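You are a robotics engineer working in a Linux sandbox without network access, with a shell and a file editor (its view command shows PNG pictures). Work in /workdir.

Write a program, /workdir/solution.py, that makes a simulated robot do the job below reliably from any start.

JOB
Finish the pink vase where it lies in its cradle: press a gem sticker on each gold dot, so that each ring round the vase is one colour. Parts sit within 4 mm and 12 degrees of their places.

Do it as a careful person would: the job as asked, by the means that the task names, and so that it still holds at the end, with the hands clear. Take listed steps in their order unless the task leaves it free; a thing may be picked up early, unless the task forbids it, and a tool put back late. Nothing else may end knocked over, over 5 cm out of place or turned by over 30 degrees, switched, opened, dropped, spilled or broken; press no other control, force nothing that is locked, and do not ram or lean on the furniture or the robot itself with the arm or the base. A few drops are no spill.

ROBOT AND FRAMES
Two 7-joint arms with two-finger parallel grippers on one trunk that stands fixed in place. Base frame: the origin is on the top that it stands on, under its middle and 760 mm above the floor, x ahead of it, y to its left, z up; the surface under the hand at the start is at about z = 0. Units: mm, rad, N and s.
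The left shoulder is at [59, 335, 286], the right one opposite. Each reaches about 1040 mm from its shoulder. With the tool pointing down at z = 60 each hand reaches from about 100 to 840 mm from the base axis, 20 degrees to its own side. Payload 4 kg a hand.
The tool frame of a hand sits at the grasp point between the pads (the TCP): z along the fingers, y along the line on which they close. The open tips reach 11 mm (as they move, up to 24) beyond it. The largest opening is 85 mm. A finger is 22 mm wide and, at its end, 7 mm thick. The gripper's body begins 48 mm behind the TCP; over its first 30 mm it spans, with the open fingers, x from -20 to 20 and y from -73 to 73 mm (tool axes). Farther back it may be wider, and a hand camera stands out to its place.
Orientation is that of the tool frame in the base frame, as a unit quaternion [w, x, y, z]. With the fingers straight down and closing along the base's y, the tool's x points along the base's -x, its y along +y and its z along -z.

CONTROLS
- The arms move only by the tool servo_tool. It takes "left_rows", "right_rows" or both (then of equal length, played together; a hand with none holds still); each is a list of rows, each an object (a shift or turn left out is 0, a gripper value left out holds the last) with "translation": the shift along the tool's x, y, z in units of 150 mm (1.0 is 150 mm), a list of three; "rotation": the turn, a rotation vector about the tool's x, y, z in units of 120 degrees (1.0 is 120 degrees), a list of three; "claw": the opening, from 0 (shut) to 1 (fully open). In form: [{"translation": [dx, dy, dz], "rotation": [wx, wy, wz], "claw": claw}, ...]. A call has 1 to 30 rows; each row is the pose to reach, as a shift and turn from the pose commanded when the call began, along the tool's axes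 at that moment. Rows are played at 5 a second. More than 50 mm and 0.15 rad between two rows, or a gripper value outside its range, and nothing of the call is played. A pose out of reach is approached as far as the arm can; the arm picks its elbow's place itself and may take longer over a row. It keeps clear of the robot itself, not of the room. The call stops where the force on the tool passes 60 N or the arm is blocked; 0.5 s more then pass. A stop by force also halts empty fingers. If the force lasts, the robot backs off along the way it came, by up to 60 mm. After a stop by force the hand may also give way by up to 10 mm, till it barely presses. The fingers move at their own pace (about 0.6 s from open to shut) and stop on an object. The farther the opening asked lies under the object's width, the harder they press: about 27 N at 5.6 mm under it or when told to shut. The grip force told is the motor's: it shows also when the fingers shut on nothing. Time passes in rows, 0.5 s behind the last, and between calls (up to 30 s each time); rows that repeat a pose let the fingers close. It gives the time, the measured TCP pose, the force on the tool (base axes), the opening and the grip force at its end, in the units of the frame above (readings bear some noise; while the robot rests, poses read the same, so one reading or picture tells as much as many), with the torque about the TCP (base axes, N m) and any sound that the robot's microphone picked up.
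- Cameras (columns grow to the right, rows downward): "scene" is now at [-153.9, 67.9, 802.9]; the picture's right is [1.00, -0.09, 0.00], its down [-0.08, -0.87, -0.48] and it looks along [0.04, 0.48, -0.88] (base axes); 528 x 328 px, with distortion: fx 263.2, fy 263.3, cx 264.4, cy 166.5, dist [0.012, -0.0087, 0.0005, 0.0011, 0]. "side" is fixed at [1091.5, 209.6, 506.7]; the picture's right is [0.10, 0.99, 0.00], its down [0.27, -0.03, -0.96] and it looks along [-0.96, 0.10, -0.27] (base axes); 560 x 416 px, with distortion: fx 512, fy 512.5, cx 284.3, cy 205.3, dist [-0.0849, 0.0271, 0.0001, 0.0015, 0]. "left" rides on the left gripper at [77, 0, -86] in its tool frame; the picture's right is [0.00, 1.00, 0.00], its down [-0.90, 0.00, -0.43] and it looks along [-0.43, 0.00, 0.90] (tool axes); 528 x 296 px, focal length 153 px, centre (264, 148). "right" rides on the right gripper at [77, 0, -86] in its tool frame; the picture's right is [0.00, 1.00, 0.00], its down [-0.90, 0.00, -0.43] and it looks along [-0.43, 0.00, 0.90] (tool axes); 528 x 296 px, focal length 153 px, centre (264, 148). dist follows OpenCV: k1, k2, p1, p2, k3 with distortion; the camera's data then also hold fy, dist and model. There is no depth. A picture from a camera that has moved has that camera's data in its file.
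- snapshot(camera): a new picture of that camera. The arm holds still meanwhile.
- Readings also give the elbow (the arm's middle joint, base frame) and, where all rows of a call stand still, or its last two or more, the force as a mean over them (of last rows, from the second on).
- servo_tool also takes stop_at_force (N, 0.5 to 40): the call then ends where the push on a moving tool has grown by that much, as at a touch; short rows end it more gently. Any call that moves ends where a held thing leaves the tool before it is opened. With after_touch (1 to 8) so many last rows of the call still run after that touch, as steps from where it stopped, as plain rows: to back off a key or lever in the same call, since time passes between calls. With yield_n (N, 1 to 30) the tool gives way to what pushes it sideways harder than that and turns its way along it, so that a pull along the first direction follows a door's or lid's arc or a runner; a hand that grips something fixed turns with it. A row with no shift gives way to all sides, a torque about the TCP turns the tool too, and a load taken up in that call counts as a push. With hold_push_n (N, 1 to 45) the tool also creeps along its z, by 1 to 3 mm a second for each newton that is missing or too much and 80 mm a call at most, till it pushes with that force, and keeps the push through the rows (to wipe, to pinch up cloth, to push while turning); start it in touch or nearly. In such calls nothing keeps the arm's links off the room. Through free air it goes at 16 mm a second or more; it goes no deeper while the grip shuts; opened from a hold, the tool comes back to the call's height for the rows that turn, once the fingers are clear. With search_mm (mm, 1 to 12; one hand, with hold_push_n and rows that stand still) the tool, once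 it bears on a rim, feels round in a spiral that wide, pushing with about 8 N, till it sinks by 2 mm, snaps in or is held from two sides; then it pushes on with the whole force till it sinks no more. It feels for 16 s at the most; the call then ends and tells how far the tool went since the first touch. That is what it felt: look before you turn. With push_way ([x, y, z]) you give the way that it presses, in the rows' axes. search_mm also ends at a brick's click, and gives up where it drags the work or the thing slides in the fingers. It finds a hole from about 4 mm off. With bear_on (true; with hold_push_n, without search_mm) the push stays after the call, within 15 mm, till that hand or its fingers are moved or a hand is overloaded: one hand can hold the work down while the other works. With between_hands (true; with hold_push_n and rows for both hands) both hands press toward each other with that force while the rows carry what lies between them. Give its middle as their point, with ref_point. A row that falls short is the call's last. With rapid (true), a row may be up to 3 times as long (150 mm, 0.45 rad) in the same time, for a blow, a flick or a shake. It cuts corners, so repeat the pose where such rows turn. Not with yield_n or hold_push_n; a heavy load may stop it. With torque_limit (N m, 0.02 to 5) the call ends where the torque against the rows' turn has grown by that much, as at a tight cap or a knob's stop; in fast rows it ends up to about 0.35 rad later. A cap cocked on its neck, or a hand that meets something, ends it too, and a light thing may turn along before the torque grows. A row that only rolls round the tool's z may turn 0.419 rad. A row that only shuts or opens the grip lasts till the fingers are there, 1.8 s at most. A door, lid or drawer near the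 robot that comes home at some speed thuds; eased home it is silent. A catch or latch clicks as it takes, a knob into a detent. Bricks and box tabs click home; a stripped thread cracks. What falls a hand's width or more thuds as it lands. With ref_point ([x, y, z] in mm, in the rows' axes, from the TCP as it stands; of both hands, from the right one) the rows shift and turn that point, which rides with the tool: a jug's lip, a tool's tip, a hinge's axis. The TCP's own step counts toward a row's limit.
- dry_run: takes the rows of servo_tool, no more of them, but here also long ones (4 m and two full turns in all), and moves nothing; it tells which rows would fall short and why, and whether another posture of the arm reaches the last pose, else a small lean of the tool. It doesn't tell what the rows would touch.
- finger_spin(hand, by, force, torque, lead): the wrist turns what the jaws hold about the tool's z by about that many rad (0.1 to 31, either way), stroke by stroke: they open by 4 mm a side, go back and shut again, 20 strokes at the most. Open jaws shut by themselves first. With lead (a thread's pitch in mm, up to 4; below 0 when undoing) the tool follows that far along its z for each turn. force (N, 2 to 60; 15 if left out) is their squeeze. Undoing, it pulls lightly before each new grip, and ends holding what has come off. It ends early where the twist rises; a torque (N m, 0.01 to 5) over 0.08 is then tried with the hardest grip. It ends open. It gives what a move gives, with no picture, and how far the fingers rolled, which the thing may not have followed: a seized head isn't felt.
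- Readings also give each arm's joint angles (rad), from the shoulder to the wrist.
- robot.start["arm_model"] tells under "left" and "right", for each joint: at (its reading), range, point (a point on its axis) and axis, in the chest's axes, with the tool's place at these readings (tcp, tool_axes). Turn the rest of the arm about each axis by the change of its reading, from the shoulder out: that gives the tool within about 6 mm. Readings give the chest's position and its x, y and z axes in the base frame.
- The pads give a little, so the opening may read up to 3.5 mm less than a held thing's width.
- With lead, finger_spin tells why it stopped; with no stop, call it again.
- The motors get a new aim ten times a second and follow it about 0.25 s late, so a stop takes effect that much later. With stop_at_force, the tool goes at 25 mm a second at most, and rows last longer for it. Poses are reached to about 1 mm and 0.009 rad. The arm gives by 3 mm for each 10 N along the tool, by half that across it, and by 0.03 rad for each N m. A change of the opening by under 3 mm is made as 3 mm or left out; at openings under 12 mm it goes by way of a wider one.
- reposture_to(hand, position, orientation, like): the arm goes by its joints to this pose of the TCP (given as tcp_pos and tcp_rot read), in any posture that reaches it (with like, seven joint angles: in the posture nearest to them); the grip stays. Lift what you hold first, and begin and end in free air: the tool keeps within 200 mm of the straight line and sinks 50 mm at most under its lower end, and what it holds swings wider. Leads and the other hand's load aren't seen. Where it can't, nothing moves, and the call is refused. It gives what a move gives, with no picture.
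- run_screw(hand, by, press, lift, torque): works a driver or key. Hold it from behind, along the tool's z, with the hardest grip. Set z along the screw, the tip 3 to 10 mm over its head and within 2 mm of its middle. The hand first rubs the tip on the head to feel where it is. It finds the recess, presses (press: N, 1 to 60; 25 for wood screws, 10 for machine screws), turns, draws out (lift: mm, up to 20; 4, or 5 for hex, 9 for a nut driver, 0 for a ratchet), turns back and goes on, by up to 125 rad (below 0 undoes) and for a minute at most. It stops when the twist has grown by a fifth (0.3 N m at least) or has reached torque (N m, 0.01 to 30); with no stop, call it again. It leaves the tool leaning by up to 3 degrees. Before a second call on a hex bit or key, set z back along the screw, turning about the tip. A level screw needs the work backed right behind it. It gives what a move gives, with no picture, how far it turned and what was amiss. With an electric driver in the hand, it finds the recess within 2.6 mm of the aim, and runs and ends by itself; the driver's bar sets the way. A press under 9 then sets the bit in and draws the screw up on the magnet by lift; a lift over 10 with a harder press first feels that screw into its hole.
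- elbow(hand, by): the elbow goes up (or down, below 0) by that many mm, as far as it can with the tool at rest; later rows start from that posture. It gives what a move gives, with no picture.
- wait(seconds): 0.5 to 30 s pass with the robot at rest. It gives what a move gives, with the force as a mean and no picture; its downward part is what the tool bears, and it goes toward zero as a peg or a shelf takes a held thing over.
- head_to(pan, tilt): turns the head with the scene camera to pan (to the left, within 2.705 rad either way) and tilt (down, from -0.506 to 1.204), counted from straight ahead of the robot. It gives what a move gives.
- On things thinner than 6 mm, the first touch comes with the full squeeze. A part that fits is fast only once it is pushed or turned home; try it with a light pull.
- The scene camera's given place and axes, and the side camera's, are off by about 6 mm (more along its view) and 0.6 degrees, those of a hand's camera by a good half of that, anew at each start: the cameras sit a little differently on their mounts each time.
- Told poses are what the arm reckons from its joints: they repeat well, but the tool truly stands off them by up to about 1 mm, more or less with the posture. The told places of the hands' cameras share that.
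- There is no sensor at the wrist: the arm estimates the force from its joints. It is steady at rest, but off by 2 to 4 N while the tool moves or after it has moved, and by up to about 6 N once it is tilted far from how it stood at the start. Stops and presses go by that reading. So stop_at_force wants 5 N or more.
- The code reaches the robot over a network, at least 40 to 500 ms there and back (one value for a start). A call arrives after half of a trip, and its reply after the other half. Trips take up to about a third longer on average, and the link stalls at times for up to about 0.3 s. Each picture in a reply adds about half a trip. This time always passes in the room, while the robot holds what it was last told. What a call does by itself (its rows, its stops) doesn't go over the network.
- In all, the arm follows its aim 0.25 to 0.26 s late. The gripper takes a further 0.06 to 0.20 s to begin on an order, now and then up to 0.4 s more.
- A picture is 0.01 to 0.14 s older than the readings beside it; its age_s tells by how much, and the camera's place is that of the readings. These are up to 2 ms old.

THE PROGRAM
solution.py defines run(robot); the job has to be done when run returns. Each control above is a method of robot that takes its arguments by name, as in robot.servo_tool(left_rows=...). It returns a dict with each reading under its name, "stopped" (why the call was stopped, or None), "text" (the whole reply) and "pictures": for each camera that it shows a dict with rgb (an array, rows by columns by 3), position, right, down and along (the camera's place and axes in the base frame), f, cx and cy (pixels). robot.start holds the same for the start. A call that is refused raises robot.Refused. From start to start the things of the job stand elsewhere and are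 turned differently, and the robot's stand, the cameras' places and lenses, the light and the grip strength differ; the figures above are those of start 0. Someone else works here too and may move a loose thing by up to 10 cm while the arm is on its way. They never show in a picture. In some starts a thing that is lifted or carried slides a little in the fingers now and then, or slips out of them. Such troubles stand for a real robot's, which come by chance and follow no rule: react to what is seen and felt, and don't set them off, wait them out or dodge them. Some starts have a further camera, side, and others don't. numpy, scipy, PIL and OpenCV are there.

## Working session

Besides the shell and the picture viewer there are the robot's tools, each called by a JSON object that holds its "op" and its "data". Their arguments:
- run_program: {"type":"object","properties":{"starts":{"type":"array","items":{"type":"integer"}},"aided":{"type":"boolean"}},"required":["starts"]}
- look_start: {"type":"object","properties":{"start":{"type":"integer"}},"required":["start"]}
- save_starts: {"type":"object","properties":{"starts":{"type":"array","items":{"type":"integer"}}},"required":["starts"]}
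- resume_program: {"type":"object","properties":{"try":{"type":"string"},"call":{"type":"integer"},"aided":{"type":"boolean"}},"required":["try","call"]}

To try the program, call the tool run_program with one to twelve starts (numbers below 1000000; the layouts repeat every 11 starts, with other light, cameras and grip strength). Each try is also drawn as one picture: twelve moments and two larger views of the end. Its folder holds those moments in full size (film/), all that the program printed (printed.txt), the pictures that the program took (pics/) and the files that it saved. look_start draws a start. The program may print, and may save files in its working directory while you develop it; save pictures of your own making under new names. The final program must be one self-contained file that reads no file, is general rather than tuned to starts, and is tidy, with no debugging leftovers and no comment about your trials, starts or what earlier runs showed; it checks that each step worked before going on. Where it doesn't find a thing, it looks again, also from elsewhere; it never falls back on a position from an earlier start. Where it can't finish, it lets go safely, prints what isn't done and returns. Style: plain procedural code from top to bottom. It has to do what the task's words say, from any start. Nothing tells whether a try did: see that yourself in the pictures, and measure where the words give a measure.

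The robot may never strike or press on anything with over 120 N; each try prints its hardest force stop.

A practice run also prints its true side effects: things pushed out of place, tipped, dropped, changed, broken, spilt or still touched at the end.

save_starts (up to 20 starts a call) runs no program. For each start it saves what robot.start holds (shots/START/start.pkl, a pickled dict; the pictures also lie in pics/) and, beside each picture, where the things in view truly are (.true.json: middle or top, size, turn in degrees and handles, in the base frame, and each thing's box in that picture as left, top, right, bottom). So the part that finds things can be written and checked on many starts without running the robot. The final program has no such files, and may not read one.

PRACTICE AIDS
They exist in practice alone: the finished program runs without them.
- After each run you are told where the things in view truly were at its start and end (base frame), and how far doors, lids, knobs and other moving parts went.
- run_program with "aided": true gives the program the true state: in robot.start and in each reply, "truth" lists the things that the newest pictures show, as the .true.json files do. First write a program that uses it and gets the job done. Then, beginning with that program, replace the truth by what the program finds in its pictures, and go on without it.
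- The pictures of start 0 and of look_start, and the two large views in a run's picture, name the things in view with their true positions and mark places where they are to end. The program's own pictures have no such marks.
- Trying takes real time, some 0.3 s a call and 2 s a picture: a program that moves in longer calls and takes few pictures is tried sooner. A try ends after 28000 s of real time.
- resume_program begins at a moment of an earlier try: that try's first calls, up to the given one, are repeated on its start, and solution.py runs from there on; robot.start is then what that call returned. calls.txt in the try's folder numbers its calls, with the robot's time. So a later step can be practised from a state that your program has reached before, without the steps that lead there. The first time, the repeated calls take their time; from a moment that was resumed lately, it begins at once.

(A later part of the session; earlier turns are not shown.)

{"op": "run_program", "data": {"starts": [0,11,22,33,44,55], "aided": true}}

```text
start 0: the program ran to its end; ended at 172 s after 89 calls; force stops 0; side effects: vase gem is still touched; picture: runs/017_start0/film.png
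truly, at the start (base frame, mm): gem sticker middle [5.0, 717.0, 14.0], turned -98.0 degrees; gem sticker middle [54.0, 210.0, 14.0], turned -65.0 degrees; gem sticker middle [12.0, 766.0, 14.0], turned -98.0 degrees; gem sticker middle [75.0, 164.0, 14.0], turned -65.0 degrees; gem sticker middle [98.0, 704.0, 14.0], turned -98.0 degrees; gem sticker middle [97.0, 229.0, 14.0], turned -65.0 degrees; gem sticker middle [105.0, 754.0, 14.0], turned -98.0 degrees; gem sticker middle [11.0, 190.0, 14.0], turned -65.0 degrees; gem sticker middle [32.0, 144.0, 14.0], turned -65.0 degrees; gem sticker middle [58.0, 760.0, 14.0], turned -98.0 degrees; gem sticker middle [52.0, 710.0, 14.0], turned -98.0 degrees; table tripod middle [264.0, 84.0, 67.0], turned 8.0 degrees; tripod leg middle [336.0, 94.0, 26.0], turned to -0.0 degrees (shut 0.0, open 62.0); tripod leg middle [237.0, 18.0, 26.0], turned to -0.0 degrees (shut 0.0, open 62.0); medium vase middle [429.0, 388.0, 96.0], turned -90.0 degrees; tripod leg middle [221.0, 141.0, 26.0], turned to -0.0 degrees (shut 0.0, open 62.0)
truly, at the end (base frame, mm): gem sticker middle [107.0, 528.0, 106.0], turned -104.0 degrees; gem sticker middle [54.0, 210.0, 14.0], turned -65.0 degrees; gem sticker middle [12.0, 766.0, 14.0], turned -98.0 degrees; gem sticker middle [75.0, 164.0, 14.0], turned -65.0 degrees; gem sticker middle [98.0, 704.0, 14.0], turned -98.0 degrees; gem sticker middle [97.0, 229.0, 14.0], turned -65.0 degrees; gem sticker middle [105.0, 754.0, 14.0], turned -98.0 degrees; gem sticker middle [11.0, 190.0, 14.0], turned -65.0 degrees; gem sticker middle [32.0, 144.0, 14.0], turned -65.0 degrees; gem sticker middle [59.0, 760.0, 14.0], turned -98.0 degrees; gem sticker middle [52.0, 710.0, 14.0], turned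 -98.0 degrees; pink vase middle [85.0, 506.0, 60.0], turned -90.0 degrees; marbled cradle middle [85.0, 505.0, 22.0], turned -90.0 degrees; sticker tile middle [55.0, 735.0, 5.0], turned -98.0 degrees; polishing cloth middle [278.0, 683.0, 1.0], its own corners [[171.0, 780.0, 1.0], [179.0, 582.0, 1.0], [378.0, 590.0, 1.0], [370.0, 787.0, 1.0]], 100% lying open; table tripod middle [264.0, 84.0, 67.0], turned 8.0 degrees
truly, parts that move: tripod leg turns from 0 (shut) to 62 (open) degrees: -0 at the start, -0 to -0 on the way, -0 at the end; tripod leg turns from 0 (shut) to 62 (open) degrees: -0 at the start, -0 to -0 on the way, -0 at the end; tripod leg turns from 0 (shut) to 62 (open) degrees: -0 at the start, -0 to -0 on the way, -0 at the end; tripod leg turns from 0 (shut) to 62 (open) degrees: -0 at the start, -0 to -0 on the way, -0 at the end
/-1.1/-2.1 w19.2 g26.9] [0.7, 0.4, 0.0, 23] [4.3, -0.3, 0.0, 22]
R 18.0 1 1.5 slid [h2.0 1.2N/0.3/-0.5 w19.2 g27.0] [h2.0 1.1N/0.4/-0.6 w19.2 g17.0] [h1.9 7.6N/0.1/-1.2 w19.2 g25.1] [h1.8 1.4N/0.3/-0.3 w19.2 g25.3] [0.7, 0.4, 0.0, 23] [4.3, -0.3, 0.0, 22]
R 18.6 1 1.5 slid [h1.9 0.5N/-0.2/-0.8 w19.2 g27.2] [h1.9 0.5N/-0.2/-0.9 w19.2 g1.8] [h0.2 0.6N/-0.1/-1.0 w19.2 g1.6] [h0.4 0.5N/-0.0/-1.0 w19.2 g1.6] [-0.2, 0.0, -1.0, 23] [4.3, -0.3, -1.0, 22]
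R 18.3 1 1.5 STUCK [h2.2 0.3N/-0.9/0.0 w19.2 g26.5] [h2.1 -0.2N/-0.7/0.2 w19.2 g2.5] [h0.2 0.0N/0.1/-0.6 w19.2 g26.6] [h0.2 -0.1N/0.2/-0.7 w19.2 g27.5] [-0.2, 0.0, 0.0, 22] [-0.2, 0.0, 0.0, 22]
R 18.6 1 2.5 STUCK [h1.7 -0.1N/1.0/-1.3 w19.2 g27.2] [h1.8 -0.0N/1.0/-1.3 w19.2 g2.5] [h-0.2 2.7N/0.5/-1.4 w19.2 g2.2] [h-0.3 2.3N/0.4/-1.3 w19.2 g2.8] [0.7, 0.4, -1.0, 22] [0.7, 0.4, -1.0, 22]
R 18.3 0 1.5 STUCK [h1.8 0.4N/0.1/-1.2 w19.2 g26.3] [h1.9 0.2N/0.0/-1.1 w19.2 g2.1] [h0.4 3.1N/-1.6/-0.7 w19.2 g2.2] [-0.2, 0.0, 0.0, 22] [0.7, 0.4, 0.0, 22]
R 18.0 1 1.5 slid [h1.3 1.2N/-0.5/0.2 w19.2 g27.0] [h1.3 1.2N/-0.5/0.0 w19.2 g26.9] [h1.3 4.9N/0.3/-0.8 w19.2 g25.9] [h1.3 1.1N/-0.5/0.0 w19.2 g26.6] [0.7, 0.4, 0.0, 22] [4.3, -0.3, 0.0, 22]
R 18.9 1 2.5 slid [h1.6 0.5N/0.5/-1.4 w19.2 g26.7] [h1.6 0.6N/0.5/-1.3 w19.2 g0.0] [h-0.7 1.9N/-0.1/-1.8 w19.2 g0.0] [h-0.7 0.5N/-0.4/-2.1 w19.2 g0.4] [0.7, 0.4, 0.0, 22] [4.3, -0.3, -1.0, 22]
R 18.6 1 1.5 STUCK [h1.9 -0.5N/-0.4/-1.1 w19.2 g26.8] [h2.0 -0.3N/-0.3/-1.2 w19.2 g1.8] [h0.6 2.1N/1.9/-2.7 w19.2 g2.1] [h0.6 0.3N/1.0/-2.5 w19.2 g1.5] [0.7, 0.4, 0.0, 22] [0.7, 0.4, 0.0, 22]
R 18.3 1 1.5 STUCK [h1.8 -0.2N/0.3/-0.5 w19.2 g26.2] [h1.7 -0.2N/0.3/-0.4 w19.2 g1.7] [h1.0 1.6N/2.4/-0.4 w19.2 g2.3] [h1.0 -0.0N/1.3/-0.1 w19.2 g2.1] [0.7, 0.4, 0.0, 22] [0.7, 0.4, 0.0, 22]
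R 18.9 0 1.5 STUCK [h1.9 2.0N/-2.3/-1.0 w19.2 g26.8] [h1.8 -0.1N/-0.5/-1.0 w19.2 g0.2] [h0.1 0.5N/0.3/-1.1 w19.5 g0.1] [-0.2, 0.0, 0.0, 22] [-0.2, 0.0, 0.0, 22]
R 18.9 1 2.5 slid [h1.8 -0.5N/0.3/-0.3 w19.2 g27.1] [h1.9 -0.5N/0.3/-0.2 w19.2 g0.1] [h-0.9 0.3N/0.5/-1.4 w19.2 g0.1] [h-0.8 0.3N/0.4/-1.5 w19.2 g0.0] [0.7, 0.4, -1.0, 23] [4.3, -0.3, -1.0, 23]
R 18.9 1 2.5 slid [h2.0 1.0N/0.5/-0.7 w19.2 g26.5] [h2.1 1.0N/0.5/-0.7 w19.2 g0.2] [h-0.9 1.2N/0.3/-0.2 w19.5 g0.0] [h-0.9 1.0N/0.3/-0.1 w19.5 g0.3] [0.7, 0.4, 0.0, 22] [4.3, -0.3, 0.0, 22]
R 18.3 1 2.5 slid [h1.2 -0.2N/0.6/-0.3 w19.2 g26.5] [h1.3 0.0N/0.6/-0.3 w19.2 g2.0] [h-0.6 3.1N/0.9/-0.1 w19.2 g1.8] [h-0.6 2.8N/1.1/0.2 w19.2 g1.7] [0.7, 0.4, 0.0, 22] [4.3, -0.3, -1.0, 22]

start 11: the program ran to its end; ended at 162 s after 86 calls; force stops 0; side effects: none; picture: runs/017_start11/film.png
truly, at the start (base frame, mm): gem sticker middle [5.0, 717.0, 14.0], turned -98.0 degrees; gem sticker middle [54.0, 210.0, 14.0], turned -65.0 degrees; gem sticker middle [12.0, 766.0, 14.0], turned -98.0 degrees; gem sticker middle [75.0, 164.0, 14.0], turned -65.0 degrees; gem sticker middle [98.0, 704.0, 14.0], turned -98.0 degrees; gem sticker middle [97.0, 229.0, 14.0], turned -65.0 degrees; gem sticker middle [105.0, 754.0, 14.0], turned -98.0 degrees; gem sticker middle [11.0, 190.0, 14.0], turned -65.0 degrees; gem sticker middle [32.0, 144.0, 14.0], turned -65.0 degrees; gem sticker middle [58.0, 760.0, 14.0], turned -98.0 degrees; gem sticker middle [52.0, 710.0, 14.0], turned -98.0 degrees; table tripod middle [264.0, 84.0, 67.0], turned 8.0 degrees; tripod leg middle [336.0, 94.0, 26.0], turned to -0.0 degrees (shut 0.0, open 62.0); medium vase middle [429.0, 388.0, 96.0], turned -90.0 degrees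; tripod leg middle [237.0, 18.0, 26.0], turned to -0.0 degrees (shut 0.0, open 62.0); tall vase middle [394.0, 297.0, 113.0], turned -90.0 degrees
truly, at the end (base frame, mm): gem sticker middle [104.0, 529.0, 108.0], turned -105.0 degrees; gem sticker middle [54.0, 210.0, 14.0], turned -65.0 degrees; gem sticker middle [12.0, 766.0, 14.0], turned -98.0 degrees; gem sticker middle [75.0, 164.0, 14.0], turned -65.0 degrees; gem sticker middle [99.0, 704.0, 14.0], turned -98.0 degrees; gem sticker middle [97.0, 229.0, 14.0], turned -65.0 degrees; gem sticker middle [105.0, 754.0, 14.0], turned -98.0 degrees; gem sticker middle [11.0, 190.0, 14.0], turned -65.0 degrees; gem sticker middle [32.0, 144.0, 14.0], turned -65.0 degrees; gem sticker middle [59.0, 760.0, 14.0], turned -98.0 degrees; gem sticker middle [52.0, 710.0, 14.0], turned -98.0 degrees; pink vase middle [85.0, 505.0, 60.0], turned -90.0 degrees; marbled cradle middle [85.0, 505.0, 22.0], turned -90.0 degrees; sticker tile middle [55.0, 735.0, 5.0], turned -98.0 degrees; polishing cloth middle [278.0, 683.0, 1.0], its own corners [[171.0, 780.0, 1.0], [179.0, 582.0, 1.0], [378.0, 590.0, 1.0], [370.0, 787.0, 1.0]], 100% lying open; table tripod middle [264.0, 84.0, 67.0], turned 8.0 degrees
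truly, parts that move: tripod leg turns from 0 (shut) to 62 (open) degrees: -0 at the start, -0 to -0 on the way, -0 at the end; tripod leg turns from 0 (shut) to 62 (open) degrees: -0 at the start, -0 to -0 on the way, -0 at the end; tripod leg turns from 0 (shut) to 62 (open) degrees: -0 at the start, -0 to -0 on the way, -0 at the end
.1] [0.7, 0.4, -1.0, 21] [3.9, 0.6, -1.0, 21]
R 18.0 0 1.5 slid [h1.3 -0.1N/1.1/-0.3 w19.1 g35.3] [h1.5 0.1N/0.9/-0.3 w19.1 g16.9] [h1.1 2.8N/1.3/0.1 w19.1 g35.5] [0.7, 0.4, 0.0, 23] [4.3, -0.3, -1.0, 22]
R 18.3 1 2.5 slid [h1.8 0.7N/0.5/-0.4 w19.1 g35.7] [h1.7 1.5N/1.9/-0.5 w19.1 g3.0] [h0.1 6.4N/2.1/-0.6 w19.1 g3.2] [h0.1 2.0N/1.2/-0.3 w19.1 g3.0] [0.7, 0.4, -1.0, 22] [4.3, -0.3, -1.0, 22]
R 18.0 1 1.5 slid [h1.5 0.4N/1.2/-0.2 w19.1 g35.6] [h1.5 0.2N/1.1/-0.2 w19.1 g16.8] [h1.1 3.7N/1.8/-0.9 w19.1 g35.9] [h1.1 1.5N/1.2/-0.1 w19.1 g36.2] [0.7, 0.4, 0.0, 21] [4.3, -0.3, 0.0, 22]
R 18.9 1 1.5 slid [h1.1 1.2N/1.5/1.3 w19.1 g36.5] [h1.1 1.2N/1.5/1.3 w19.1 g0.1] [h-0.2 1.8N/3.1/2.4 w19.4 g0.7] [h-0.3 0.4N/0.8/2.3 w19.1 g0.3] [0.7, 0.4, -1.0, 22] [4.3, -0.3, -1.0, 22]
R 18.6 0 2.5 slid [h1.7 0.5N/0.9/1.7 w19.1 g36.1] [h1.6 0.5N/1.3/1.2 w19.1 g3.0] [h0.2 5.3N/1.1/0.0 w19.1 g3.1] [0.7, 0.4, 0.0, 22] [4.3, -0.3, 0.0, 22]
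R 18.6 0 1.5 STUCK [h1.5 -0.1N/1.0/1.3 w19.1 g35.7] [h1.4 -0.1N/1.0/1.3 w19.1 g3.1] [h1.2 3.6N/2.7/0.9 w19.1 g2.8] [1.1, -0.5, 0.0, 22] [1.1, -0.5, 0.0, 22]
R 18.9 0 2.5 STUCK [h1.5 0.8N/0.8/0.9 w19.1 g36.5] [h1.5 0.8N/0.7/0.9 w19.1 g0.2] [h-1.4 2.3N/0.9/1.5 w19.1 g0.0] [0.7, 0.4, 0.0, 22] [0.7, 0.4, 0.0, 22]
R 18.0 1 2.5 STUCK [h1.4 0.8N/0.1/0.6 w19.1 g35.6] [h1.5 1.0N/0.0/0.7 w19.1 g21.5] [h1.4 7.5N/0.6/0.1 w19.1 g35.8] [h1.5 1.1N/-0.0/0.6 w19.1 g35.7] [0.7, 0.4, 0.0, 22] [0.7, 0.4, 0.0, 22]
R 18.3 0 2.5 slid [h1.4 1.1N/-0.2/0.0 w19.1 g36.0] [h1.4 0.9N/-0.2/0.0 w19.1 g3.2] [h0.6 5.5N/0.7/-0.6 w19.1 g3.2] [1.1, -0.5, 0.0, 22] [4.3, -0.3, 0.0, 22]
R 18.0 1 1.5 slid [h1.1 0.2N/-1.2/-0.1 w19.1 g35.8] [h1.0 -0.3N/-1.4/-0.1 w19.1 g21.2] [h0.9 2.5N/-1.8/-0.3 w19.1 g35.7] [h1.0 0.2N/-1.2/-0.5 w19.1 g35.6] [1.1, -0.5, 0.0, 22] [4.3, -0.3, 0.0, 22]
R 18.9 0 1.5 slid [h2.1 -0.3N/-1.0/0.7 w19.1 g35.9] [h2.2 1.2N/2.9/0.6 w19.4 g1.8] [h0.6 2.6N/2.9/-0.3 w19.4 g1.9] [1.6, 0.8, -1.0, 21] [5.2, 0.1, -1.0, 23]
R 18.3 1 2.5 slid [h1.6 1.4N/0.8/-0.3 w19.1 g35.9] [h1.7 1.4N/0.8/-0.4 w19.1 g3.2] [h0.5 5.9N/1.1/-0.8 w19.1 g2.5] [h0.4 1.7N/0.7/-0.6 w19.1 g2.8] [0.7, 0.4, -1.0, 23] [4.3, -0.3, -1.0, 23]
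R 18.3 1 1.5 slid [h2.0 1.9N/1.6/-1.0 w19.1 g36.0] [h1.7 0.4N/1.8/-1.0 w19.1 g3.2] [h1.4 3.5N/1.1/0.1 w19.1 g3.1] [h1.3 0.7N/1.8/-0.3 w19.1 g3.1] [0.7, 0.4, 0.0, 23] [4.3, -0.3, 0.0, 23]
R 18.9 1 1.5 STUCK [h1.3 1.5N/0.9/0.5 w19.1 g36.2] [h1.4 1.5N/0.9/0.5 w19.4 g0.3] [h-0.2 2.6N/1.4/0.4 w19.1 g0.7] [h-0.3 2.5N/1.5/0.3 w19.1 g0.3] [0.7, 0.4, 0.0, 22] [0.7, 0.4, 0.0, 22]

start 22: the program ran to its end; ended at 176 s after 83 calls; force stops 0; side effects: vase gem is still touched; picture: runs/017_start22/film.png
truly, at the start (base frame, mm): gem sticker middle [5.0, 717.0, 14.0], turned -98.0 degrees; gem sticker middle [54.0, 210.0, 14.0], turned -65.0 degrees; gem sticker middle [12.0, 766.0, 14.0], turned -98.0 degrees; gem sticker middle [75.0, 164.0, 14.0], turned -65.0 degrees; gem sticker middle [98.0, 704.0, 14.0], turned -98.0 degrees; gem sticker middle [97.0, 229.0, 14.0], turned -65.0 degrees; gem sticker middle [105.0, 754.0, 14.0], turned -98.0 degrees; gem sticker middle [11.0, 190.0, 14.0], turned -65.0 degrees; gem sticker middle [32.0, 144.0, 14.0], turned -65.0 degrees; gem sticker middle [58.0, 760.0, 14.0], turned -98.0 degrees; gem sticker middle [52.0, 710.0, 14.0], turned -98.0 degrees; medium vase middle [429.0, 388.0, 96.0], turned -90.0 degrees; table tripod middle [264.0, 84.0, 67.0], turned 8.0 degrees; tall vase middle [394.0, 297.0, 113.0], turned -90.0 degrees; tripod leg middle [336.0, 94.0, 26.0], turned to -0.0 degrees (shut 0.0, open 62.0); tripod leg middle [237.0, 18.0, 26.0], turned to -0.0 degrees (shut 0.0, open 62.0)
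truly, at the end (base frame, mm): gem sticker middle [107.0, 529.0, 106.0], turned -104.0 degrees; gem sticker middle [54.0, 210.0, 14.0], turned -65.0 degrees; gem sticker middle [12.0, 766.0, 14.0], turned -98.0 degrees; gem sticker middle [75.0, 164.0, 14.0], turned -65.0 degrees; gem sticker middle [98.0, 704.0, 14.0], turned -98.0 degrees; gem sticker middle [97.0, 229.0, 14.0], turned -65.0 degrees; gem sticker middle [105.0, 754.0, 14.0], turned -98.0 degrees; gem sticker middle [11.0, 190.0, 14.0], turned -65.0 degrees; gem sticker middle [32.0, 144.0, 14.0], turned -65.0 degrees; gem sticker middle [58.0, 760.0, 14.0], turned -98.0 degrees; gem sticker middle [52.0, 710.0, 14.0], turned -98.0 degrees; pink vase middle [85.0, 505.0, 60.0], turned -90.0 degrees; marbled cradle middle [85.0, 505.0, 22.0], turned -90.0 degrees; sticker tile middle [55.0, 735.0, 5.0], turned -98.0 degrees; polishing cloth middle [278.0, 683.0, 1.0], its own corners [[171.0, 780.0, 1.0], [179.0, 582.0, 1.0], [378.0, 590.0, 1.0], [370.0, 787.0, 1.0]], 100% lying open; table tripod middle [264.0, 84.0, 67.0], turned 8.0 degrees
truly, parts that move: tripod leg turns from 0 (shut) to 62 (open) degrees: -0 at the start, -0 to -0 on the way, -0 at the end; tripod leg turns from 0 (shut) to 62 (open) degrees: -0 at the start, -0 to -0 on the way, -0 at the end; tripod leg turns from 0 (shut) to 62 (open) degrees: -0 at the start, -0 to -0 on the way, -0 at the end
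.5 slid [h1.7 2.1N/-0.4/1.9 w19.2 g28.8] [h1.6 2.0N/-1.0/2.0 w19.2 g0.1] [h-1.3 0.4N/-0.9/0.1 w19.2 g0.2] [h-1.3 0.3N/-0.9/-0.1 w19.2 g0.0] [-0.2, 0.0, 0.0, 22] [4.3, -0.3, 0.0, 22]
R 18.6 1 1.5 STUCK [h1.5 0.1N/0.9/0.5 w19.2 g28.5] [h1.5 0.1N/1.2/0.5 w19.2 g2.1] [h1.2 2.5N/-0.4/0.4 w19.2 g2.4] [h1.2 0.2N/0.8/0.5 w19.2 g2.0] [-0.2, 0.0, -1.0, 22] [-0.2, 0.0, -1.0, 22]
R 18.3 0 2.5 STUCK [h1.1 2.3N/1.7/2.3 w19.2 g29.0] [h1.1 2.3N/1.7/2.2 w19.2 g2.5] [h-0.5 5.4N/2.1/1.8 w19.2 g2.2] [-0.2, 0.0, 0.0, 22] [-0.2, 0.0, 0.0, 22]
R 18.3 1 1.5 slid [h1.2 2.6N/0.5/0.8 w19.2 g28.7] [h1.2 2.6N/0.6/0.8 w19.2 g2.3] [h1.0 4.9N/-0.2/0.9 w19.2 g2.6] [h0.9 2.8N/1.0/0.8 w19.2 g1.9] [-0.2, 0.0, 0.0, 22] [3.3, -0.7, 0.0, 22]
R 18.9 0 2.5 slid [h1.7 1.7N/1.6/1.5 w19.2 g28.3] [h1.7 1.8N/1.4/1.5 w19.2 g0.1] [h-0.8 1.2N/0.6/0.8 w19.2 g0.1] [-0.2, 0.0, 0.0, 22] [3.3, -0.7, 0.0, 22]
R 18.3 1 1.5 STUCK [h1.9 0.8N/0.6/0.7 w19.2 g28.2] [h1.8 0.5N/0.5/-0.5 w19.2 g2.5] [h1.3 2.7N/-1.6/-0.6 w19.2 g2.2] [h1.2 0.5N/-0.5/-0.5 w19.2 g2.5] [-0.2, 0.0, 0.0, 23] [-0.2, 0.0, 0.0, 23]
R 18.0 0 2.5 slid [h1.5 0.5N/0.9/0.4 w19.2 g28.9] [h1.5 0.4N/1.0/0.3 w19.2 g18.6] [h1.3 6.8N/0.7/-0.2 w19.2 g28.8] [-0.2, 0.0, 0.0, 23] [4.3, -0.3, 0.0, 23]
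R 18.9 1 2.5 slid [h1.4 1.6N/1.3/3.4 w19.2 g29.1] [h1.3 1.5N/1.2/3.3 w19.2 g0.1] [h-1.3 2.5N/2.3/2.7 w19.2 g0.6] [h-1.2 2.5N/2.2/2.6 w19.2 g0.0] [-0.2, 0.0, -1.0, 22] [2.9, 0.3, -1.0, 22]
R 18.6 0 1.5 slid [h1.2 1.6N/1.2/2.9 w19.2 g28.8] [h1.3 1.6N/1.3/2.8 w19.2 g2.4] [h-0.1 1.0N/2.4/1.9 w19.2 g1.8] [-0.2, 0.0, -1.0, 22] [2.9, 0.3, -1.0, 22]
R 18.6 0 1.5 STUCK [h2.1 0.4N/0.7/2.7 w19.2 g29.1] [h1.8 0.2N/0.3/2.1 w19.2 g2.3] [h0.4 3.7N/1.0/2.4 w19.2 g2.4] [-0.2, 0.0, -1.0, 22] [-0.2, 0.0, -1.0, 23]
R 18.3 0 2.5 slid [h1.9 0.0N/0.0/1.2 w19.2 g29.0] [h1.9 -0.1N/0.0/1.2 w19.2 g2.5] [h-0.2 5.4N/0.9/0.3 w19.2 g29.0] [-0.2, 0.0, 0.0, 23] [4.3, -0.3, 0.0, 22]
R 18.3 0 2.5 slid [h2.0 0.9N/3.0/2.2 w19.2 g28.7] [h2.1 1.1N/3.0/2.3 w19.2 g28.8] [h-1.2 1.1N/1.8/2.0 w19.2 g1.9] [-0.2, 0.0, -1.0, 23] [3.3, -0.7, -1.0, 23]
R 18.0 0 2.5 slid [h1.7 0.9N/1.2/0.9 w19.2 g28.6] [h1.7 1.0N/1.3/0.9 w19.2 g18.7] [h1.6 7.1N/1.0/0.5 w19.2 g28.9] [-0.2, 0.0, -1.0, 23] [4.3, -0.3, -1.0, 22]
R 18.6 0 2.5 STUCK [h1.8 2.4N/1.8/0.5 w19.2 g28.1] [h1.8 2.5N/1.9/0.6 w19.2 g1.6] [h-0.4 4.6N/2.5/1.5 w19.2 g2.3] [-0.2, 0.0, 0.0, 22] [-0.2, 0.0, 0.0, 22]
R 18.9 0 1.5 slid [h1.8 0.3N/1.2/0.5 w19.2 g28.8] [h1.9 0.3N/1.2/0.5 w19.2 g0.0] [h0.5 0.3N/1.1/1.1 w19.2 g0.0] [-0.2, 0.0, 0.0, 22] [4.3, -0.3, 0.0, 22]

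start 33: the program ran to its end; ended at 160 s after 87 calls; force stops 0; side effects: vase gem is still touched; picture: runs/017_start33/film.png
truly, at the start (base frame, mm): gem sticker middle [5.0, 717.0, 14.0], turned -98.0 degrees; gem sticker middle [54.0, 210.0, 14.0], turned -65.0 degrees; gem sticker middle [12.0, 766.0, 14.0], turned -98.0 degrees; gem sticker middle [75.0, 164.0, 14.0], turned -65.0 degrees; gem sticker middle [98.0, 704.0, 14.0], turned -98.0 degrees; gem sticker middle [97.0, 229.0, 14.0], turned -65.0 degrees; gem sticker middle [105.0, 754.0, 14.0], turned -98.0 degrees; gem sticker middle [11.0, 190.0, 14.0], turned -65.0 degrees; gem sticker middle [32.0, 144.0, 14.0], turned -65.0 degrees; gem sticker middle [58.0, 760.0, 14.0], turned -98.0 degrees; gem sticker middle [52.0, 710.0, 14.0], turned -98.0 degrees; medium vase middle [429.0, 388.0, 96.0], turned -90.0 degrees; tall vase middle [394.0, 297.0, 113.0], turned -90.0 degrees; table tripod middle [264.0, 84.0, 67.0], turned 8.0 degrees; loaded glue stick middle [728.0, 385.0, 207.0], slid to 0.0 (shut 0.0, open 95.0); tripod leg middle [336.0, 94.0, 26.0], turned to -0.0 degrees (shut 0.0, open 62.0)
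truly, at the end (base frame, mm): gem sticker middle [106.0, 529.0, 107.0], turned -104.0 degrees; gem sticker middle [54.0, 210.0, 14.0], turned -65.0 degrees; gem sticker middle [12.0, 766.0, 14.0], turned -98.0 degrees; gem sticker middle [75.0, 164.0, 14.0], turned -65.0 degrees; gem sticker middle [98.0, 704.0, 14.0], turned -98.0 degrees; gem sticker middle [97.0, 229.0, 14.0], turned -65.0 degrees; gem sticker middle [105.0, 754.0, 14.0], turned -98.0 degrees; gem sticker middle [11.0, 190.0, 14.0], turned -65.0 degrees; gem sticker middle [32.0, 144.0, 14.0], turned -65.0 degrees; gem sticker middle [58.0, 760.0, 14.0], turned -98.0 degrees; gem sticker middle [52.0, 710.0, 14.0], turned -98.0 degrees; pink vase middle [85.0, 505.0, 60.0], turned -90.0 degrees; marbled cradle middle [85.0, 505.0, 22.0], turned -90.0 degrees; sticker tile middle [55.0, 735.0, 5.0], turned -98.0 degrees; polishing cloth middle [278.0, 683.0, 1.0], its own corners [[171.0, 780.0, 1.0], [179.0, 582.0, 1.0], [378.0, 590.0, 1.0], [370.0, 787.0, 1.0]], 100% lying open; table tripod middle [264.0, 84.0, 67.0], turned 8.0 degrees
truly, parts that move: loaded glue stick slides from 0 (shut) to 95 (open) mm: 0 at the start, 0 to 0 on the way, 0 at the end; tripod leg turns from 0 (shut) to 62 (open) degrees: -0 at the start, -0 to -0 on the way, -0 at the end
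/-1.9/-3.3 w27.2 g2.9] [h-0.3 0.0N/-3.6/-4.4 w19.2 g3.7] [-0.2, 0.0, 1.0, 22] [3.3, -0.7, 2.0, 22]
R 18.0 1 2.5 slid [h2.0 -1.2N/-1.2/-2.4 w19.2 g29.6] [h1.6 -1.1N/-1.1/-2.7 w19.2 g17.1] [h1.5 5.2N/-1.4/-3.5 w19.2 g17.1] [h1.6 -1.0N/-1.1/-2.5 w19.2 g17.3] [-0.2, 0.0, 0.0, 22] [4.3, -0.3, 0.0, 22]
R 18.0 1 2.5 STUCK [h1.7 -1.1N/-0.7/-2.3 w19.2 g30.1] [h1.8 -0.9N/-0.7/-2.5 w19.2 g16.2] [h1.8 5.4N/-1.0/-3.6 w19.2 g17.1] [h1.8 -0.7N/-0.8/-2.3 w19.2 g17.4] [-0.2, 0.0, -1.0, 22] [-0.2, 0.0, -1.0, 22]
R 18.0 0 1.5 slid [h2.3 -0.8N/-0.0/-1.8 w19.2 g29.7] [h2.3 -0.7N/-0.0/-1.9 w19.2 g17.1] [h2.1 5.5N/-0.5/-3.0 w19.2 g17.1] [-0.2, 0.0, 1.0, 23] [4.3, -0.3, 1.0, 22]
R 18.9 1 1.5 STUCK [h2.2 -1.4N/-1.0/-2.0 w19.2 g29.7] [h2.2 -1.3N/-0.6/-2.1 w19.2 g0.1] [h0.5 -0.8N/-0.1/-2.0 w19.6 g0.5] [h0.5 -1.0N/-0.0/-1.8 w19.6 g0.9] [-0.2, 0.0, 0.0, 22] [-0.2, 0.0, 0.0, 22]
R 18.9 0 2.5 slid [h2.2 -1.1N/-1.3/-2.2 w19.2 g29.5] [h1.3 -0.8N/-1.3/-1.9 w19.2 g0.2] [h-0.4 -0.8N/-1.1/-1.8 w19.2 g0.1] [-0.2, 0.0, 0.0, 22] [2.9, 0.3, 0.0, 22]
R 18.0 1 1.5 slid [h2.0 -0.8N/-1.4/-1.7 w19.2 g29.9] [h1.9 -0.2N/-1.5/-1.6 w19.2 g17.0] [h1.9 6.0N/-1.6/-2.8 w19.2 g17.1] [h1.9 -0.3N/-1.2/-1.6 w19.2 g17.0] [-0.2, 0.0, 0.0, 23] [4.3, -0.3, 0.0, 22]
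R 18.3 1 1.5 slid [h2.1 -0.4N/-1.3/-1.1 w19.2 g29.8] [h2.0 -1.0N/-1.4/-0.7 w19.6 g2.7] [h0.9 -0.9N/-1.0/-0.6 w26.0 g0.0] [h0.4 -0.7N/-1.5/-0.9 w19.2 g3.0] [-0.2, 0.0, 1.0, 22] [3.3, -0.7, 1.0, 22]
R 18.9 0 1.5 slid [h1.4 -0.7N/-1.7/-1.7 w19.2 g29.1] [h1.4 -0.8N/-1.6/-1.7 w19.2 g0.0] [h0.5 -0.7N/-1.8/-1.2 w19.2 g0.1] [-0.2, 0.0, 0.0, 22] [4.3, -0.3, 0.0, 22]
R 18.3 0 2.5 slid [h1.8 -1.0N/-1.3/-1.6 w19.2 g30.1] [h1.8 -0.8N/-1.3/-1.3 w19.2 g2.7] [h0.1 -0.6N/-1.3/-1.0 w21.6 g0.1] [-0.2, 0.0, 0.0, 22] [4.3, -0.3, 0.0, 22]
R 18.0 1 1.5 slid [h2.4 -1.4N/-0.7/-0.7 w19.2 g29.5] [h1.4 -0.9N/-0.1/-1.0 w19.2 g30.0] [h1.2 3.3N/0.1/-1.5 w19.2 g30.2] [h1.3 -0.4N/-0.2/-0.5 w19.2 g29.7] [-0.2, 0.0, 1.0, 22] [2.9, 0.3, 1.0, 22]
R 18.9 1 2.5 STUCK [h1.8 -0.8N/-0.3/-1.0 w19.2 g29.6] [h1.8 -0.7N/0.1/-0.9 w19.2 g0.1] [h-1.2 -1.2N/0.5/-0.4 w19.2 g0.0] [h-1.1 -0.8N/0.6/-0.7 w19.2 g0.9] [-0.2, 0.0, 0.0, 22] [-0.2, 0.0, 0.0, 22]
R 18.9 0 1.5 slid [h2.0 -1.1N/-0.6/-0.2 w19.2 g29.8] [h2.0 -1.3N/-0.4/-0.2 w19.2 g0.0] [h-0.1 -1.6N/-0.6/-0.6 w19.2 g0.0] [0.7, 0.4, 0.0, 22] [4.3, -0.3, 0.0, 22]
R 18.3 1 2.5 slid [h1.8 -1.6N/-1.1/-1.2 w19.2 g29.3] [h1.8 -1.5N/-1.0/-1.1 w19.2 g3.0] [h-0.1 0.9N/-2.1/0.8 w19.2 g2.0] [h-0.2 -1.1N/-1.4/-1.1 w19.2 g2.2] [-0.2, 0.0, 0.0, 22] [2.9, 0.3, 0.0, 22]

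start 44: the program ran to its end; ended at 180 s after 86 calls; force stops 0; side effects: vase gem is still touched; picture: runs/017_start44/film.png
truly, at the start (base frame, mm): gem sticker middle [5.0, 717.0, 14.0], turned -98.0 degrees; gem sticker middle [54.0, 210.0, 14.0], turned -65.0 degrees; gem sticker middle [12.0, 766.0, 14.0], turned -98.0 degrees; gem sticker middle [75.0, 164.0, 14.0], turned -65.0 degrees; gem sticker middle [98.0, 704.0, 14.0], turned -98.0 degrees; gem sticker middle [97.0, 229.0, 14.0], turned -65.0 degrees; gem sticker middle [105.0, 754.0, 14.0], turned -98.0 degrees; gem sticker middle [11.0, 190.0, 14.0], turned -65.0 degrees; gem sticker middle [32.0, 144.0, 14.0], turned -65.0 degrees; gem sticker middle [58.0, 760.0, 14.0], turned -98.0 degrees; gem sticker middle [52.0, 710.0, 14.0], turned -98.0 degrees; table tripod middle [264.0, 84.0, 67.0], turned 8.0 degrees; tripod leg middle [336.0, 94.0, 26.0], turned to -0.0 degrees (shut 0.0, open 62.0); tripod leg middle [237.0, 18.0, 26.0], turned to -0.0 degrees (shut 0.0, open 62.0); medium vase middle [429.0, 388.0, 96.0], turned -90.0 degrees; tall vase middle [394.0, 297.0, 113.0], turned -90.0 degrees
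truly, at the end (base frame, mm): gem sticker middle [106.0, 530.0, 106.0], turned -104.0 degrees; gem sticker middle [54.0, 210.0, 14.0], turned -65.0 degrees; gem sticker middle [12.0, 766.0, 14.0], turned -98.0 degrees; gem sticker middle [75.0, 164.0, 14.0], turned -65.0 degrees; gem sticker middle [98.0, 704.0, 14.0], turned -98.0 degrees; gem sticker middle [97.0, 229.0, 14.0], turned -65.0 degrees; gem sticker middle [105.0, 754.0, 14.0], turned -98.0 degrees; gem sticker middle [11.0, 190.0, 14.0], turned -65.0 degrees; gem sticker middle [32.0, 144.0, 14.0], turned -65.0 degrees; gem sticker middle [58.0, 760.0, 14.0], turned -98.0 degrees; gem sticker middle [52.0, 710.0, 14.0], turned -98.0 degrees; pink vase middle [85.0, 505.0, 60.0], turned -90.0 degrees; marbled cradle middle [85.0, 505.0, 22.0], turned -90.0 degrees; sticker tile middle [55.0, 735.0, 5.0], turned -98.0 degrees; polishing cloth middle [278.0, 683.0, 1.0], its own corners [[171.0, 780.0, 1.0], [179.0, 582.0, 1.0], [378.0, 590.0, 1.0], [370.0, 787.0, 1.0]], 100% lying open; table tripod middle [264.0, 84.0, 67.0], turned 8.0 degrees
truly, parts that move: tripod leg turns from 0 (shut) to 62 (open) degrees: -0 at the start, -0 to -0 on the way, -0 at the end; tripod leg turns from 0 (shut) to 62 (open) degrees: -0 at the start, -0 to -0 on the way, -0 at the end; tripod leg turns from 0 (shut) to 62 (open) degrees: -0 at the start, -0 to -0 on the way, -0 at the end
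0.6 1.3N/2.9/-0.8 w19.1 g0.2] [-0.2, 0.0, -1.0, 22] [-0.2, 0.0, -1.0, 22]
R 18.0 0 2.5 slid [h1.7 -0.3N/-0.6/-0.7 w19.1 g37.4] [h1.7 -0.3N/-0.6/-0.7 w19.1 g17.6] [h1.6 6.1N/-0.9/-1.6 w19.1 g16.9] [-0.2, 0.0, 0.0, 23] [4.3, -0.3, 1.0, 22]
R 18.9 0 2.5 STUCK [h2.1 -0.5N/-0.3/-0.4 w19.1 g38.0] [h2.1 -0.4N/-0.4/-0.4 w19.1 g1.0] [h-0.5 1.3N/1.6/0.1 w19.1 g0.9] [-0.2, 0.0, 0.0, 23] [-0.2, 0.0, 0.0, 22]
R 18.6 0 1.5 STUCK [h1.3 0.6N/0.6/0.5 w19.1 g37.8] [h1.2 0.2N/0.6/0.3 w19.1 g3.2] [h1.1 3.4N/1.6/-0.4 w19.1 g3.5] [-0.2, 0.0, 0.0, 22] [-0.2, 0.0, 0.0, 22]
R 18.3 1 2.5 slid [h2.1 0.7N/0.5/0.0 w19.1 g37.8] [h1.2 0.6N/0.7/0.4 w19.1 g3.5] [h0.5 4.7N/0.7/-0.1 w19.1 g2.7] [h0.4 -0.0N/0.8/0.4 w19.1 g3.3] [-0.2, 0.0, 0.0, 22] [3.3, -0.7, -1.0, 22]
R 18.9 1 1.5 slid [h1.5 0.4N/1.3/0.8 w19.1 g38.0] [h1.6 0.3N/1.3/0.8 w19.1 g0.3] [h0.3 1.2N/0.9/1.0 w19.1 g0.9] [h0.3 1.1N/1.0/0.9 w19.1 g0.4] [-0.2, 0.0, -1.0, 22] [3.3, -0.7, -1.0, 22]
R 18.6 1 2.5 slid [h1.4 0.2N/1.2/1.2 w19.1 g38.0] [h1.4 0.1N/1.4/1.2 w19.1 g3.3] [h0.8 4.3N/-1.0/1.0 w19.1 g3.3] [h0.7 -0.1N/1.4/1.3 w19.1 g3.5] [-0.2, 0.0, -1.0, 22] [2.9, 0.3, -1.0, 22]
R 18.6 1 1.5 slid [h1.8 0.7N/-0.2/1.1 w19.1 g38.2] [h1.8 0.7N/-0.2/1.1 w19.1 g3.4] [h1.6 4.0N/1.2/0.6 w19.1 g2.9] [h1.5 1.4N/-0.3/1.2 w19.1 g3.6] [-0.2, 0.0, 0.0, 22] [4.3, -0.3, 0.0, 22]
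R 18.9 1 1.5 slid [h1.9 0.5N/0.1/1.1 w19.1 g37.7] [h1.9 0.6N/0.1/1.0 w19.1 g0.4] [h-0.4 1.5N/2.2/1.4 w19.7 g0.7] [h-0.5 1.2N/0.7/1.2 w19.1 g0.8] [-0.2, 0.0, -1.0, 23] [3.3, -0.7, -1.0, 22]
R 18.9 1 2.5 STUCK [h1.9 0.8N/1.4/0.2 w19.1 g37.6] [h1.8 -0.1N/0.9/0.3 w19.1 g1.1] [h-1.1 1.0N/1.1/-0.1 w19.1 g0.2] [h-1.1 0.8N/1.3/-0.2 w19.1 g0.2] [-0.2, 0.0, -1.0, 22] [-0.2, 0.0, -1.0, 22]
R 18.6 0 2.5 slid [h2.0 -0.1N/2.3/0.4 w19.1 g37.8] [h1.5 0.5N/2.2/0.1 w19.1 g3.5] [h0.5 4.8N/2.0/-0.4 w19.1 g3.2] [-0.2, 0.0, 0.0, 23] [3.3, -0.7, 0.0, 22]
R 18.0 0 2.5 slid [h1.4 0.5N/1.4/-0.6 w19.1 g37.8] [h1.5 0.4N/1.3/-0.8 w19.1 g16.8] [h1.3 6.5N/1.4/-1.7 w19.1 g16.8] [-0.2, 0.0, 0.0, 22] [4.3, -0.3, 0.0, 22]
R 18.6 0 1.5 STUCK [h1.5 0.6N/1.8/0.0 w19.1 g38.2] [h1.5 0.8N/1.7/0.0 w19.1 g3.5] [h1.5 3.2N/0.6/-0.2 w19.1 g3.0] [-0.2, 0.0, 0.0, 23] [-0.2, 0.0, 0.0, 22]
R 18.3 0 2.5 slid [h1.3 0.7N/3.0/1.5 w19.1 g37.3] [h1.3 0.5N/2.9/1.1 w19.1 g3.6] [h0.6 4.8N/3.1/0.4 w19.1 g3.4] [-0.2, 0.0, 0.0, 22] [2.9, 0.3, 0.0, 22]
R 18.3 1 1.5 slid [h1.9 0.4N/1.8/0.5 w19.1 g37.5] [h1.9 0.4N/1.7/0.4 w19.1 g3.6] [h-0.3 0.8N/1.5/0.3 w19.7 g0.1] [h-0.0 0.9N/1.7/0.3 w19.1 g1.9] [-0.2, 0.0, 1.0, 22] [3.3, -0.7, 1.0, 22]

start 55: the program ran to its end; ended at 155 s after 84 calls; force stops 0; side effects: none; picture: runs/017_start55/film.png
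truly, at the start (base frame, mm): gem sticker middle [5.0, 717.0, 14.0], turned -98.0 degrees; gem sticker middle [54.0, 210.0, 14.0], turned -65.0 degrees; gem sticker middle [12.0, 766.0, 14.0], turned -98.0 degrees; gem sticker middle [75.0, 164.0, 14.0], turned -65.0 degrees; gem sticker middle [98.0, 704.0, 14.0], turned -98.0 degrees; gem sticker middle [97.0, 229.0, 14.0], turned -65.0 degrees; gem sticker middle [105.0, 754.0, 14.0], turned -98.0 degrees; gem sticker middle [11.0, 190.0, 14.0], turned -65.0 degrees; gem sticker middle [32.0, 144.0, 14.0], turned -65.0 degrees; gem sticker middle [58.0, 760.0, 14.0], turned -98.0 degrees; gem sticker middle [52.0, 710.0, 14.0], turned -98.0 degrees; medium vase middle [429.0, 388.0, 96.0], turned -90.0 degrees; table tripod middle [264.0, 84.0, 67.0], turned 8.0 degrees; tripod leg middle [336.0, 94.0, 26.0], turned to -0.0 degrees (shut 0.0, open 62.0); tall vase middle [394.0, 297.0, 113.0], turned -90.0 degrees; tripod leg middle [237.0, 18.0, 26.0], turned to -0.0 degrees (shut 0.0, open 62.0)
truly, at the end (base frame, mm): gem sticker middle [103.0, 529.0, 108.0], turned -103.0 degrees; gem sticker middle [54.0, 210.0, 14.0], turned -65.0 degrees; gem sticker middle [12.0, 766.0, 14.0], turned -98.0 degrees; gem sticker middle [75.0, 164.0, 14.0], turned -65.0 degrees; gem sticker middle [99.0, 704.0, 14.0], turned -98.0 degrees; gem sticker middle [97.0, 229.0, 14.0], turned -65.0 degrees; gem sticker middle [105.0, 754.0, 14.0], turned -98.0 degrees; gem sticker middle [11.0, 190.0, 14.0], turned -65.0 degrees; gem sticker middle [32.0, 144.0, 14.0], turned -65.0 degrees; gem sticker middle [59.0, 760.0, 14.0], turned -98.0 degrees; gem sticker middle [52.0, 710.0, 14.0], turned -98.0 degrees; pink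 vase middle [85.0, 506.0, 60.0], turned -90.0 degrees; marbled cradle middle [85.0, 505.0, 22.0], turned -90.0 degrees; sticker tile middle [55.0, 735.0, 5.0], turned -98.0 degrees; polishing cloth middle [278.0, 683.0, 1.0], its own corners [[171.0, 780.0, 1.0], [179.0, 582.0, 1.0], [378.0, 590.0, 1.0], [370.0, 787.0, 1.0]], 100% lying open; table tripod middle [264.0, 84.0, 67.0], turned 8.0 degrees
truly, parts that move: tripod leg turns from 0 (shut) to 62 (open) degrees: -0 at the start, -0 to -0 on the way, -0 at the end; tripod leg turns from 0 (shut) to 62 (open) degrees: -0 at the start, -0 to -0 on the way, -0 at the end; tripod leg turns from 0 (shut) to 62 (open) degrees: -0 at the start, -0 to -0 on the way, -0 at the end
.2 g40.7] [h1.6 0.9N/1.1/-1.0 w19.2 g3.4] [h1.5 3.6N/2.0/-2.2 w19.2 g3.9] [h1.5 0.4N/0.9/-0.8 w19.2 g3.7] [0.7, 0.4, 0.0, 21] [3.9, 0.6, 0.0, 21]
R 18.3 0 1.5 slid [h2.3 0.2N/0.7/-0.5 w19.2 g40.4] [h2.3 0.4N/0.6/-0.5 w19.2 g3.4] [h1.7 4.7N/0.6/-1.4 w19.2 g3.9] [-0.2, 0.0, -1.0, 22] [2.9, 0.3, -1.0, 22]
R 18.9 0 2.5 STUCK [h1.8 0.7N/0.0/-1.5 w19.2 g40.3] [h1.7 0.7N/-0.1/-1.6 w19.2 g0.6] [h-0.8 1.5N/1.8/-3.0 w19.2 g1.1] [-0.2, 0.0, -1.0, 21] [-0.2, 0.0, -1.0, 21]
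R 18.0 1 2.5 slid [h2.0 0.3N/0.1/-1.7 w19.2 g40.7] [h1.7 0.2N/0.2/-1.8 w19.6 g17.9] [h1.5 5.7N/-0.8/-1.0 w19.6 g40.7] [h1.8 1.2N/0.3/-2.0 w19.6 g40.6] [-0.2, 0.0, 1.0, 21] [2.9, 0.3, 1.0, 21]
R 18.3 1 1.5 slid [h2.0 0.7N/-1.1/-2.3 w19.2 g40.5] [h1.9 0.9N/-1.0/-2.4 w19.2 g3.5] [h1.7 3.7N/-0.1/-3.6 w19.2 g4.1] [h1.6 0.7N/-1.1/-2.2 w19.2 g4.0] [-0.2, 0.0, 0.0, 22] [3.9, 0.6, 0.0, 21]
R 18.9 0 1.5 slid [h2.0 0.6N/-0.6/-2.1 w19.2 g40.8] [h1.9 0.8N/-0.4/-2.1 w19.2 g0.8] [h0.3 1.8N/-1.6/-1.5 w19.2 g0.3] [-0.2, 0.0, 0.0, 22] [3.9, 0.6, 0.0, 22]
R 18.6 1 2.5 slid [h2.3 1.2N/0.5/-2.1 w19.2 g41.4] [h2.2 1.1N/0.5/-2.0 w19.2 g3.7] [h1.3 5.7N/-0.7/-1.2 w19.2 g3.4] [h1.3 1.1N/0.5/-2.1 w19.2 g3.5] [-0.2, 0.0, 0.0, 22] [2.9, 0.3, 0.0, 22]
R 18.9 0 2.5 STUCK [h1.8 1.3N/1.0/-2.1 w19.2 g40.7] [h1.9 1.4N/1.0/-2.1 w19.2 g0.6] [h-0.7 2.5N/1.1/-0.6 w19.2 g0.5] [-0.2, 0.0, 0.0, 22] [-0.2, 0.0, 0.0, 22]
R 18.3 0 2.5 slid [h1.9 1.7N/0.3/-1.6 w19.2 g40.4] [h1.9 1.8N/0.2/-1.6 w19.2 g3.5] [h1.0 6.8N/0.8/-1.8 w19.2 g4.0] [0.7, 0.4, 0.0, 22] [4.3, -0.3, 0.0, 22]
R 18.6 0 2.5 slid [h2.5 1.1N/-0.0/-1.4 w19.2 g41.1] [h2.3 1.5N/0.5/-1.8 w19.2 g4.1] [h0.5 6.0N/0.1/-1.7 w19.2 g3.7] [-0.2, 0.0, 0.0, 22] [2.9, 0.3, 0.0, 22]
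R 18.9 0 2.5 STUCK [h1.9 1.2N/0.5/-1.9 w19.2 g40.6] [h1.8 1.0N/0.4/-1.9 w19.2 g1.1] [h-0.7 1.5N/-0.3/-0.4 w19.2 g0.7] [-0.2, 0.0, 0.0, 23] [-0.2, 0.0, 0.0, 23]
R 18.9 0 2.5 STUCK [h2.1 1.9N/0.9/-1.2 w19.2 g40.7] [h2.0 1.7N/0.8/-1.1 w19.2 g0.3] [h-0.1 2.2N/2.4/-0.6 w19.2 g0.8] [-0.2, 0.0, 0.0, 22] [-0.2, 0.0, 0.0, 22]
R 18.9 0 1.5 STUCK [h1.8 1.9N/0.1/-1.3 w19.2 g40.5] [h1.8 1.9N/-0.0/-1.0 w19.2 g0.5] [h0.8 2.6N/1.2/-1.3 w19.2 g1.3] [-0.2, 0.0, 0.0, 23] [-0.2, 0.0, 0.0, 23]
R 18.6 1 1.5 slid [h1.8 1.2N/0.5/-1.6 w19.2 g40.5] [h1.9 1.4N/-0.1/-1.1 w19.2 g4.2] [h1.6 3.4N/-1.0/-1.4 w19.2 g3.8] [h1.6 1.3N/-0.1/-1.2 w19.2 g3.4] [-0.2, 0.0, 0.0, 22] [2.9, 0.3, 0.0, 22]
R 18.6 0 1.5 STUCK [h1.5 0.7N/-0.3/-1.2 w19.2 g40.7] [h1.4 0.5N/-0.2/-1.6 w19.2 g3.3] [h1.4 3.2N/-1.0/-1.5 w19.2 g4.0] [-0.2, 0.0, 0.0, 22] [-0.2, 0.0, 0.0, 22]
```

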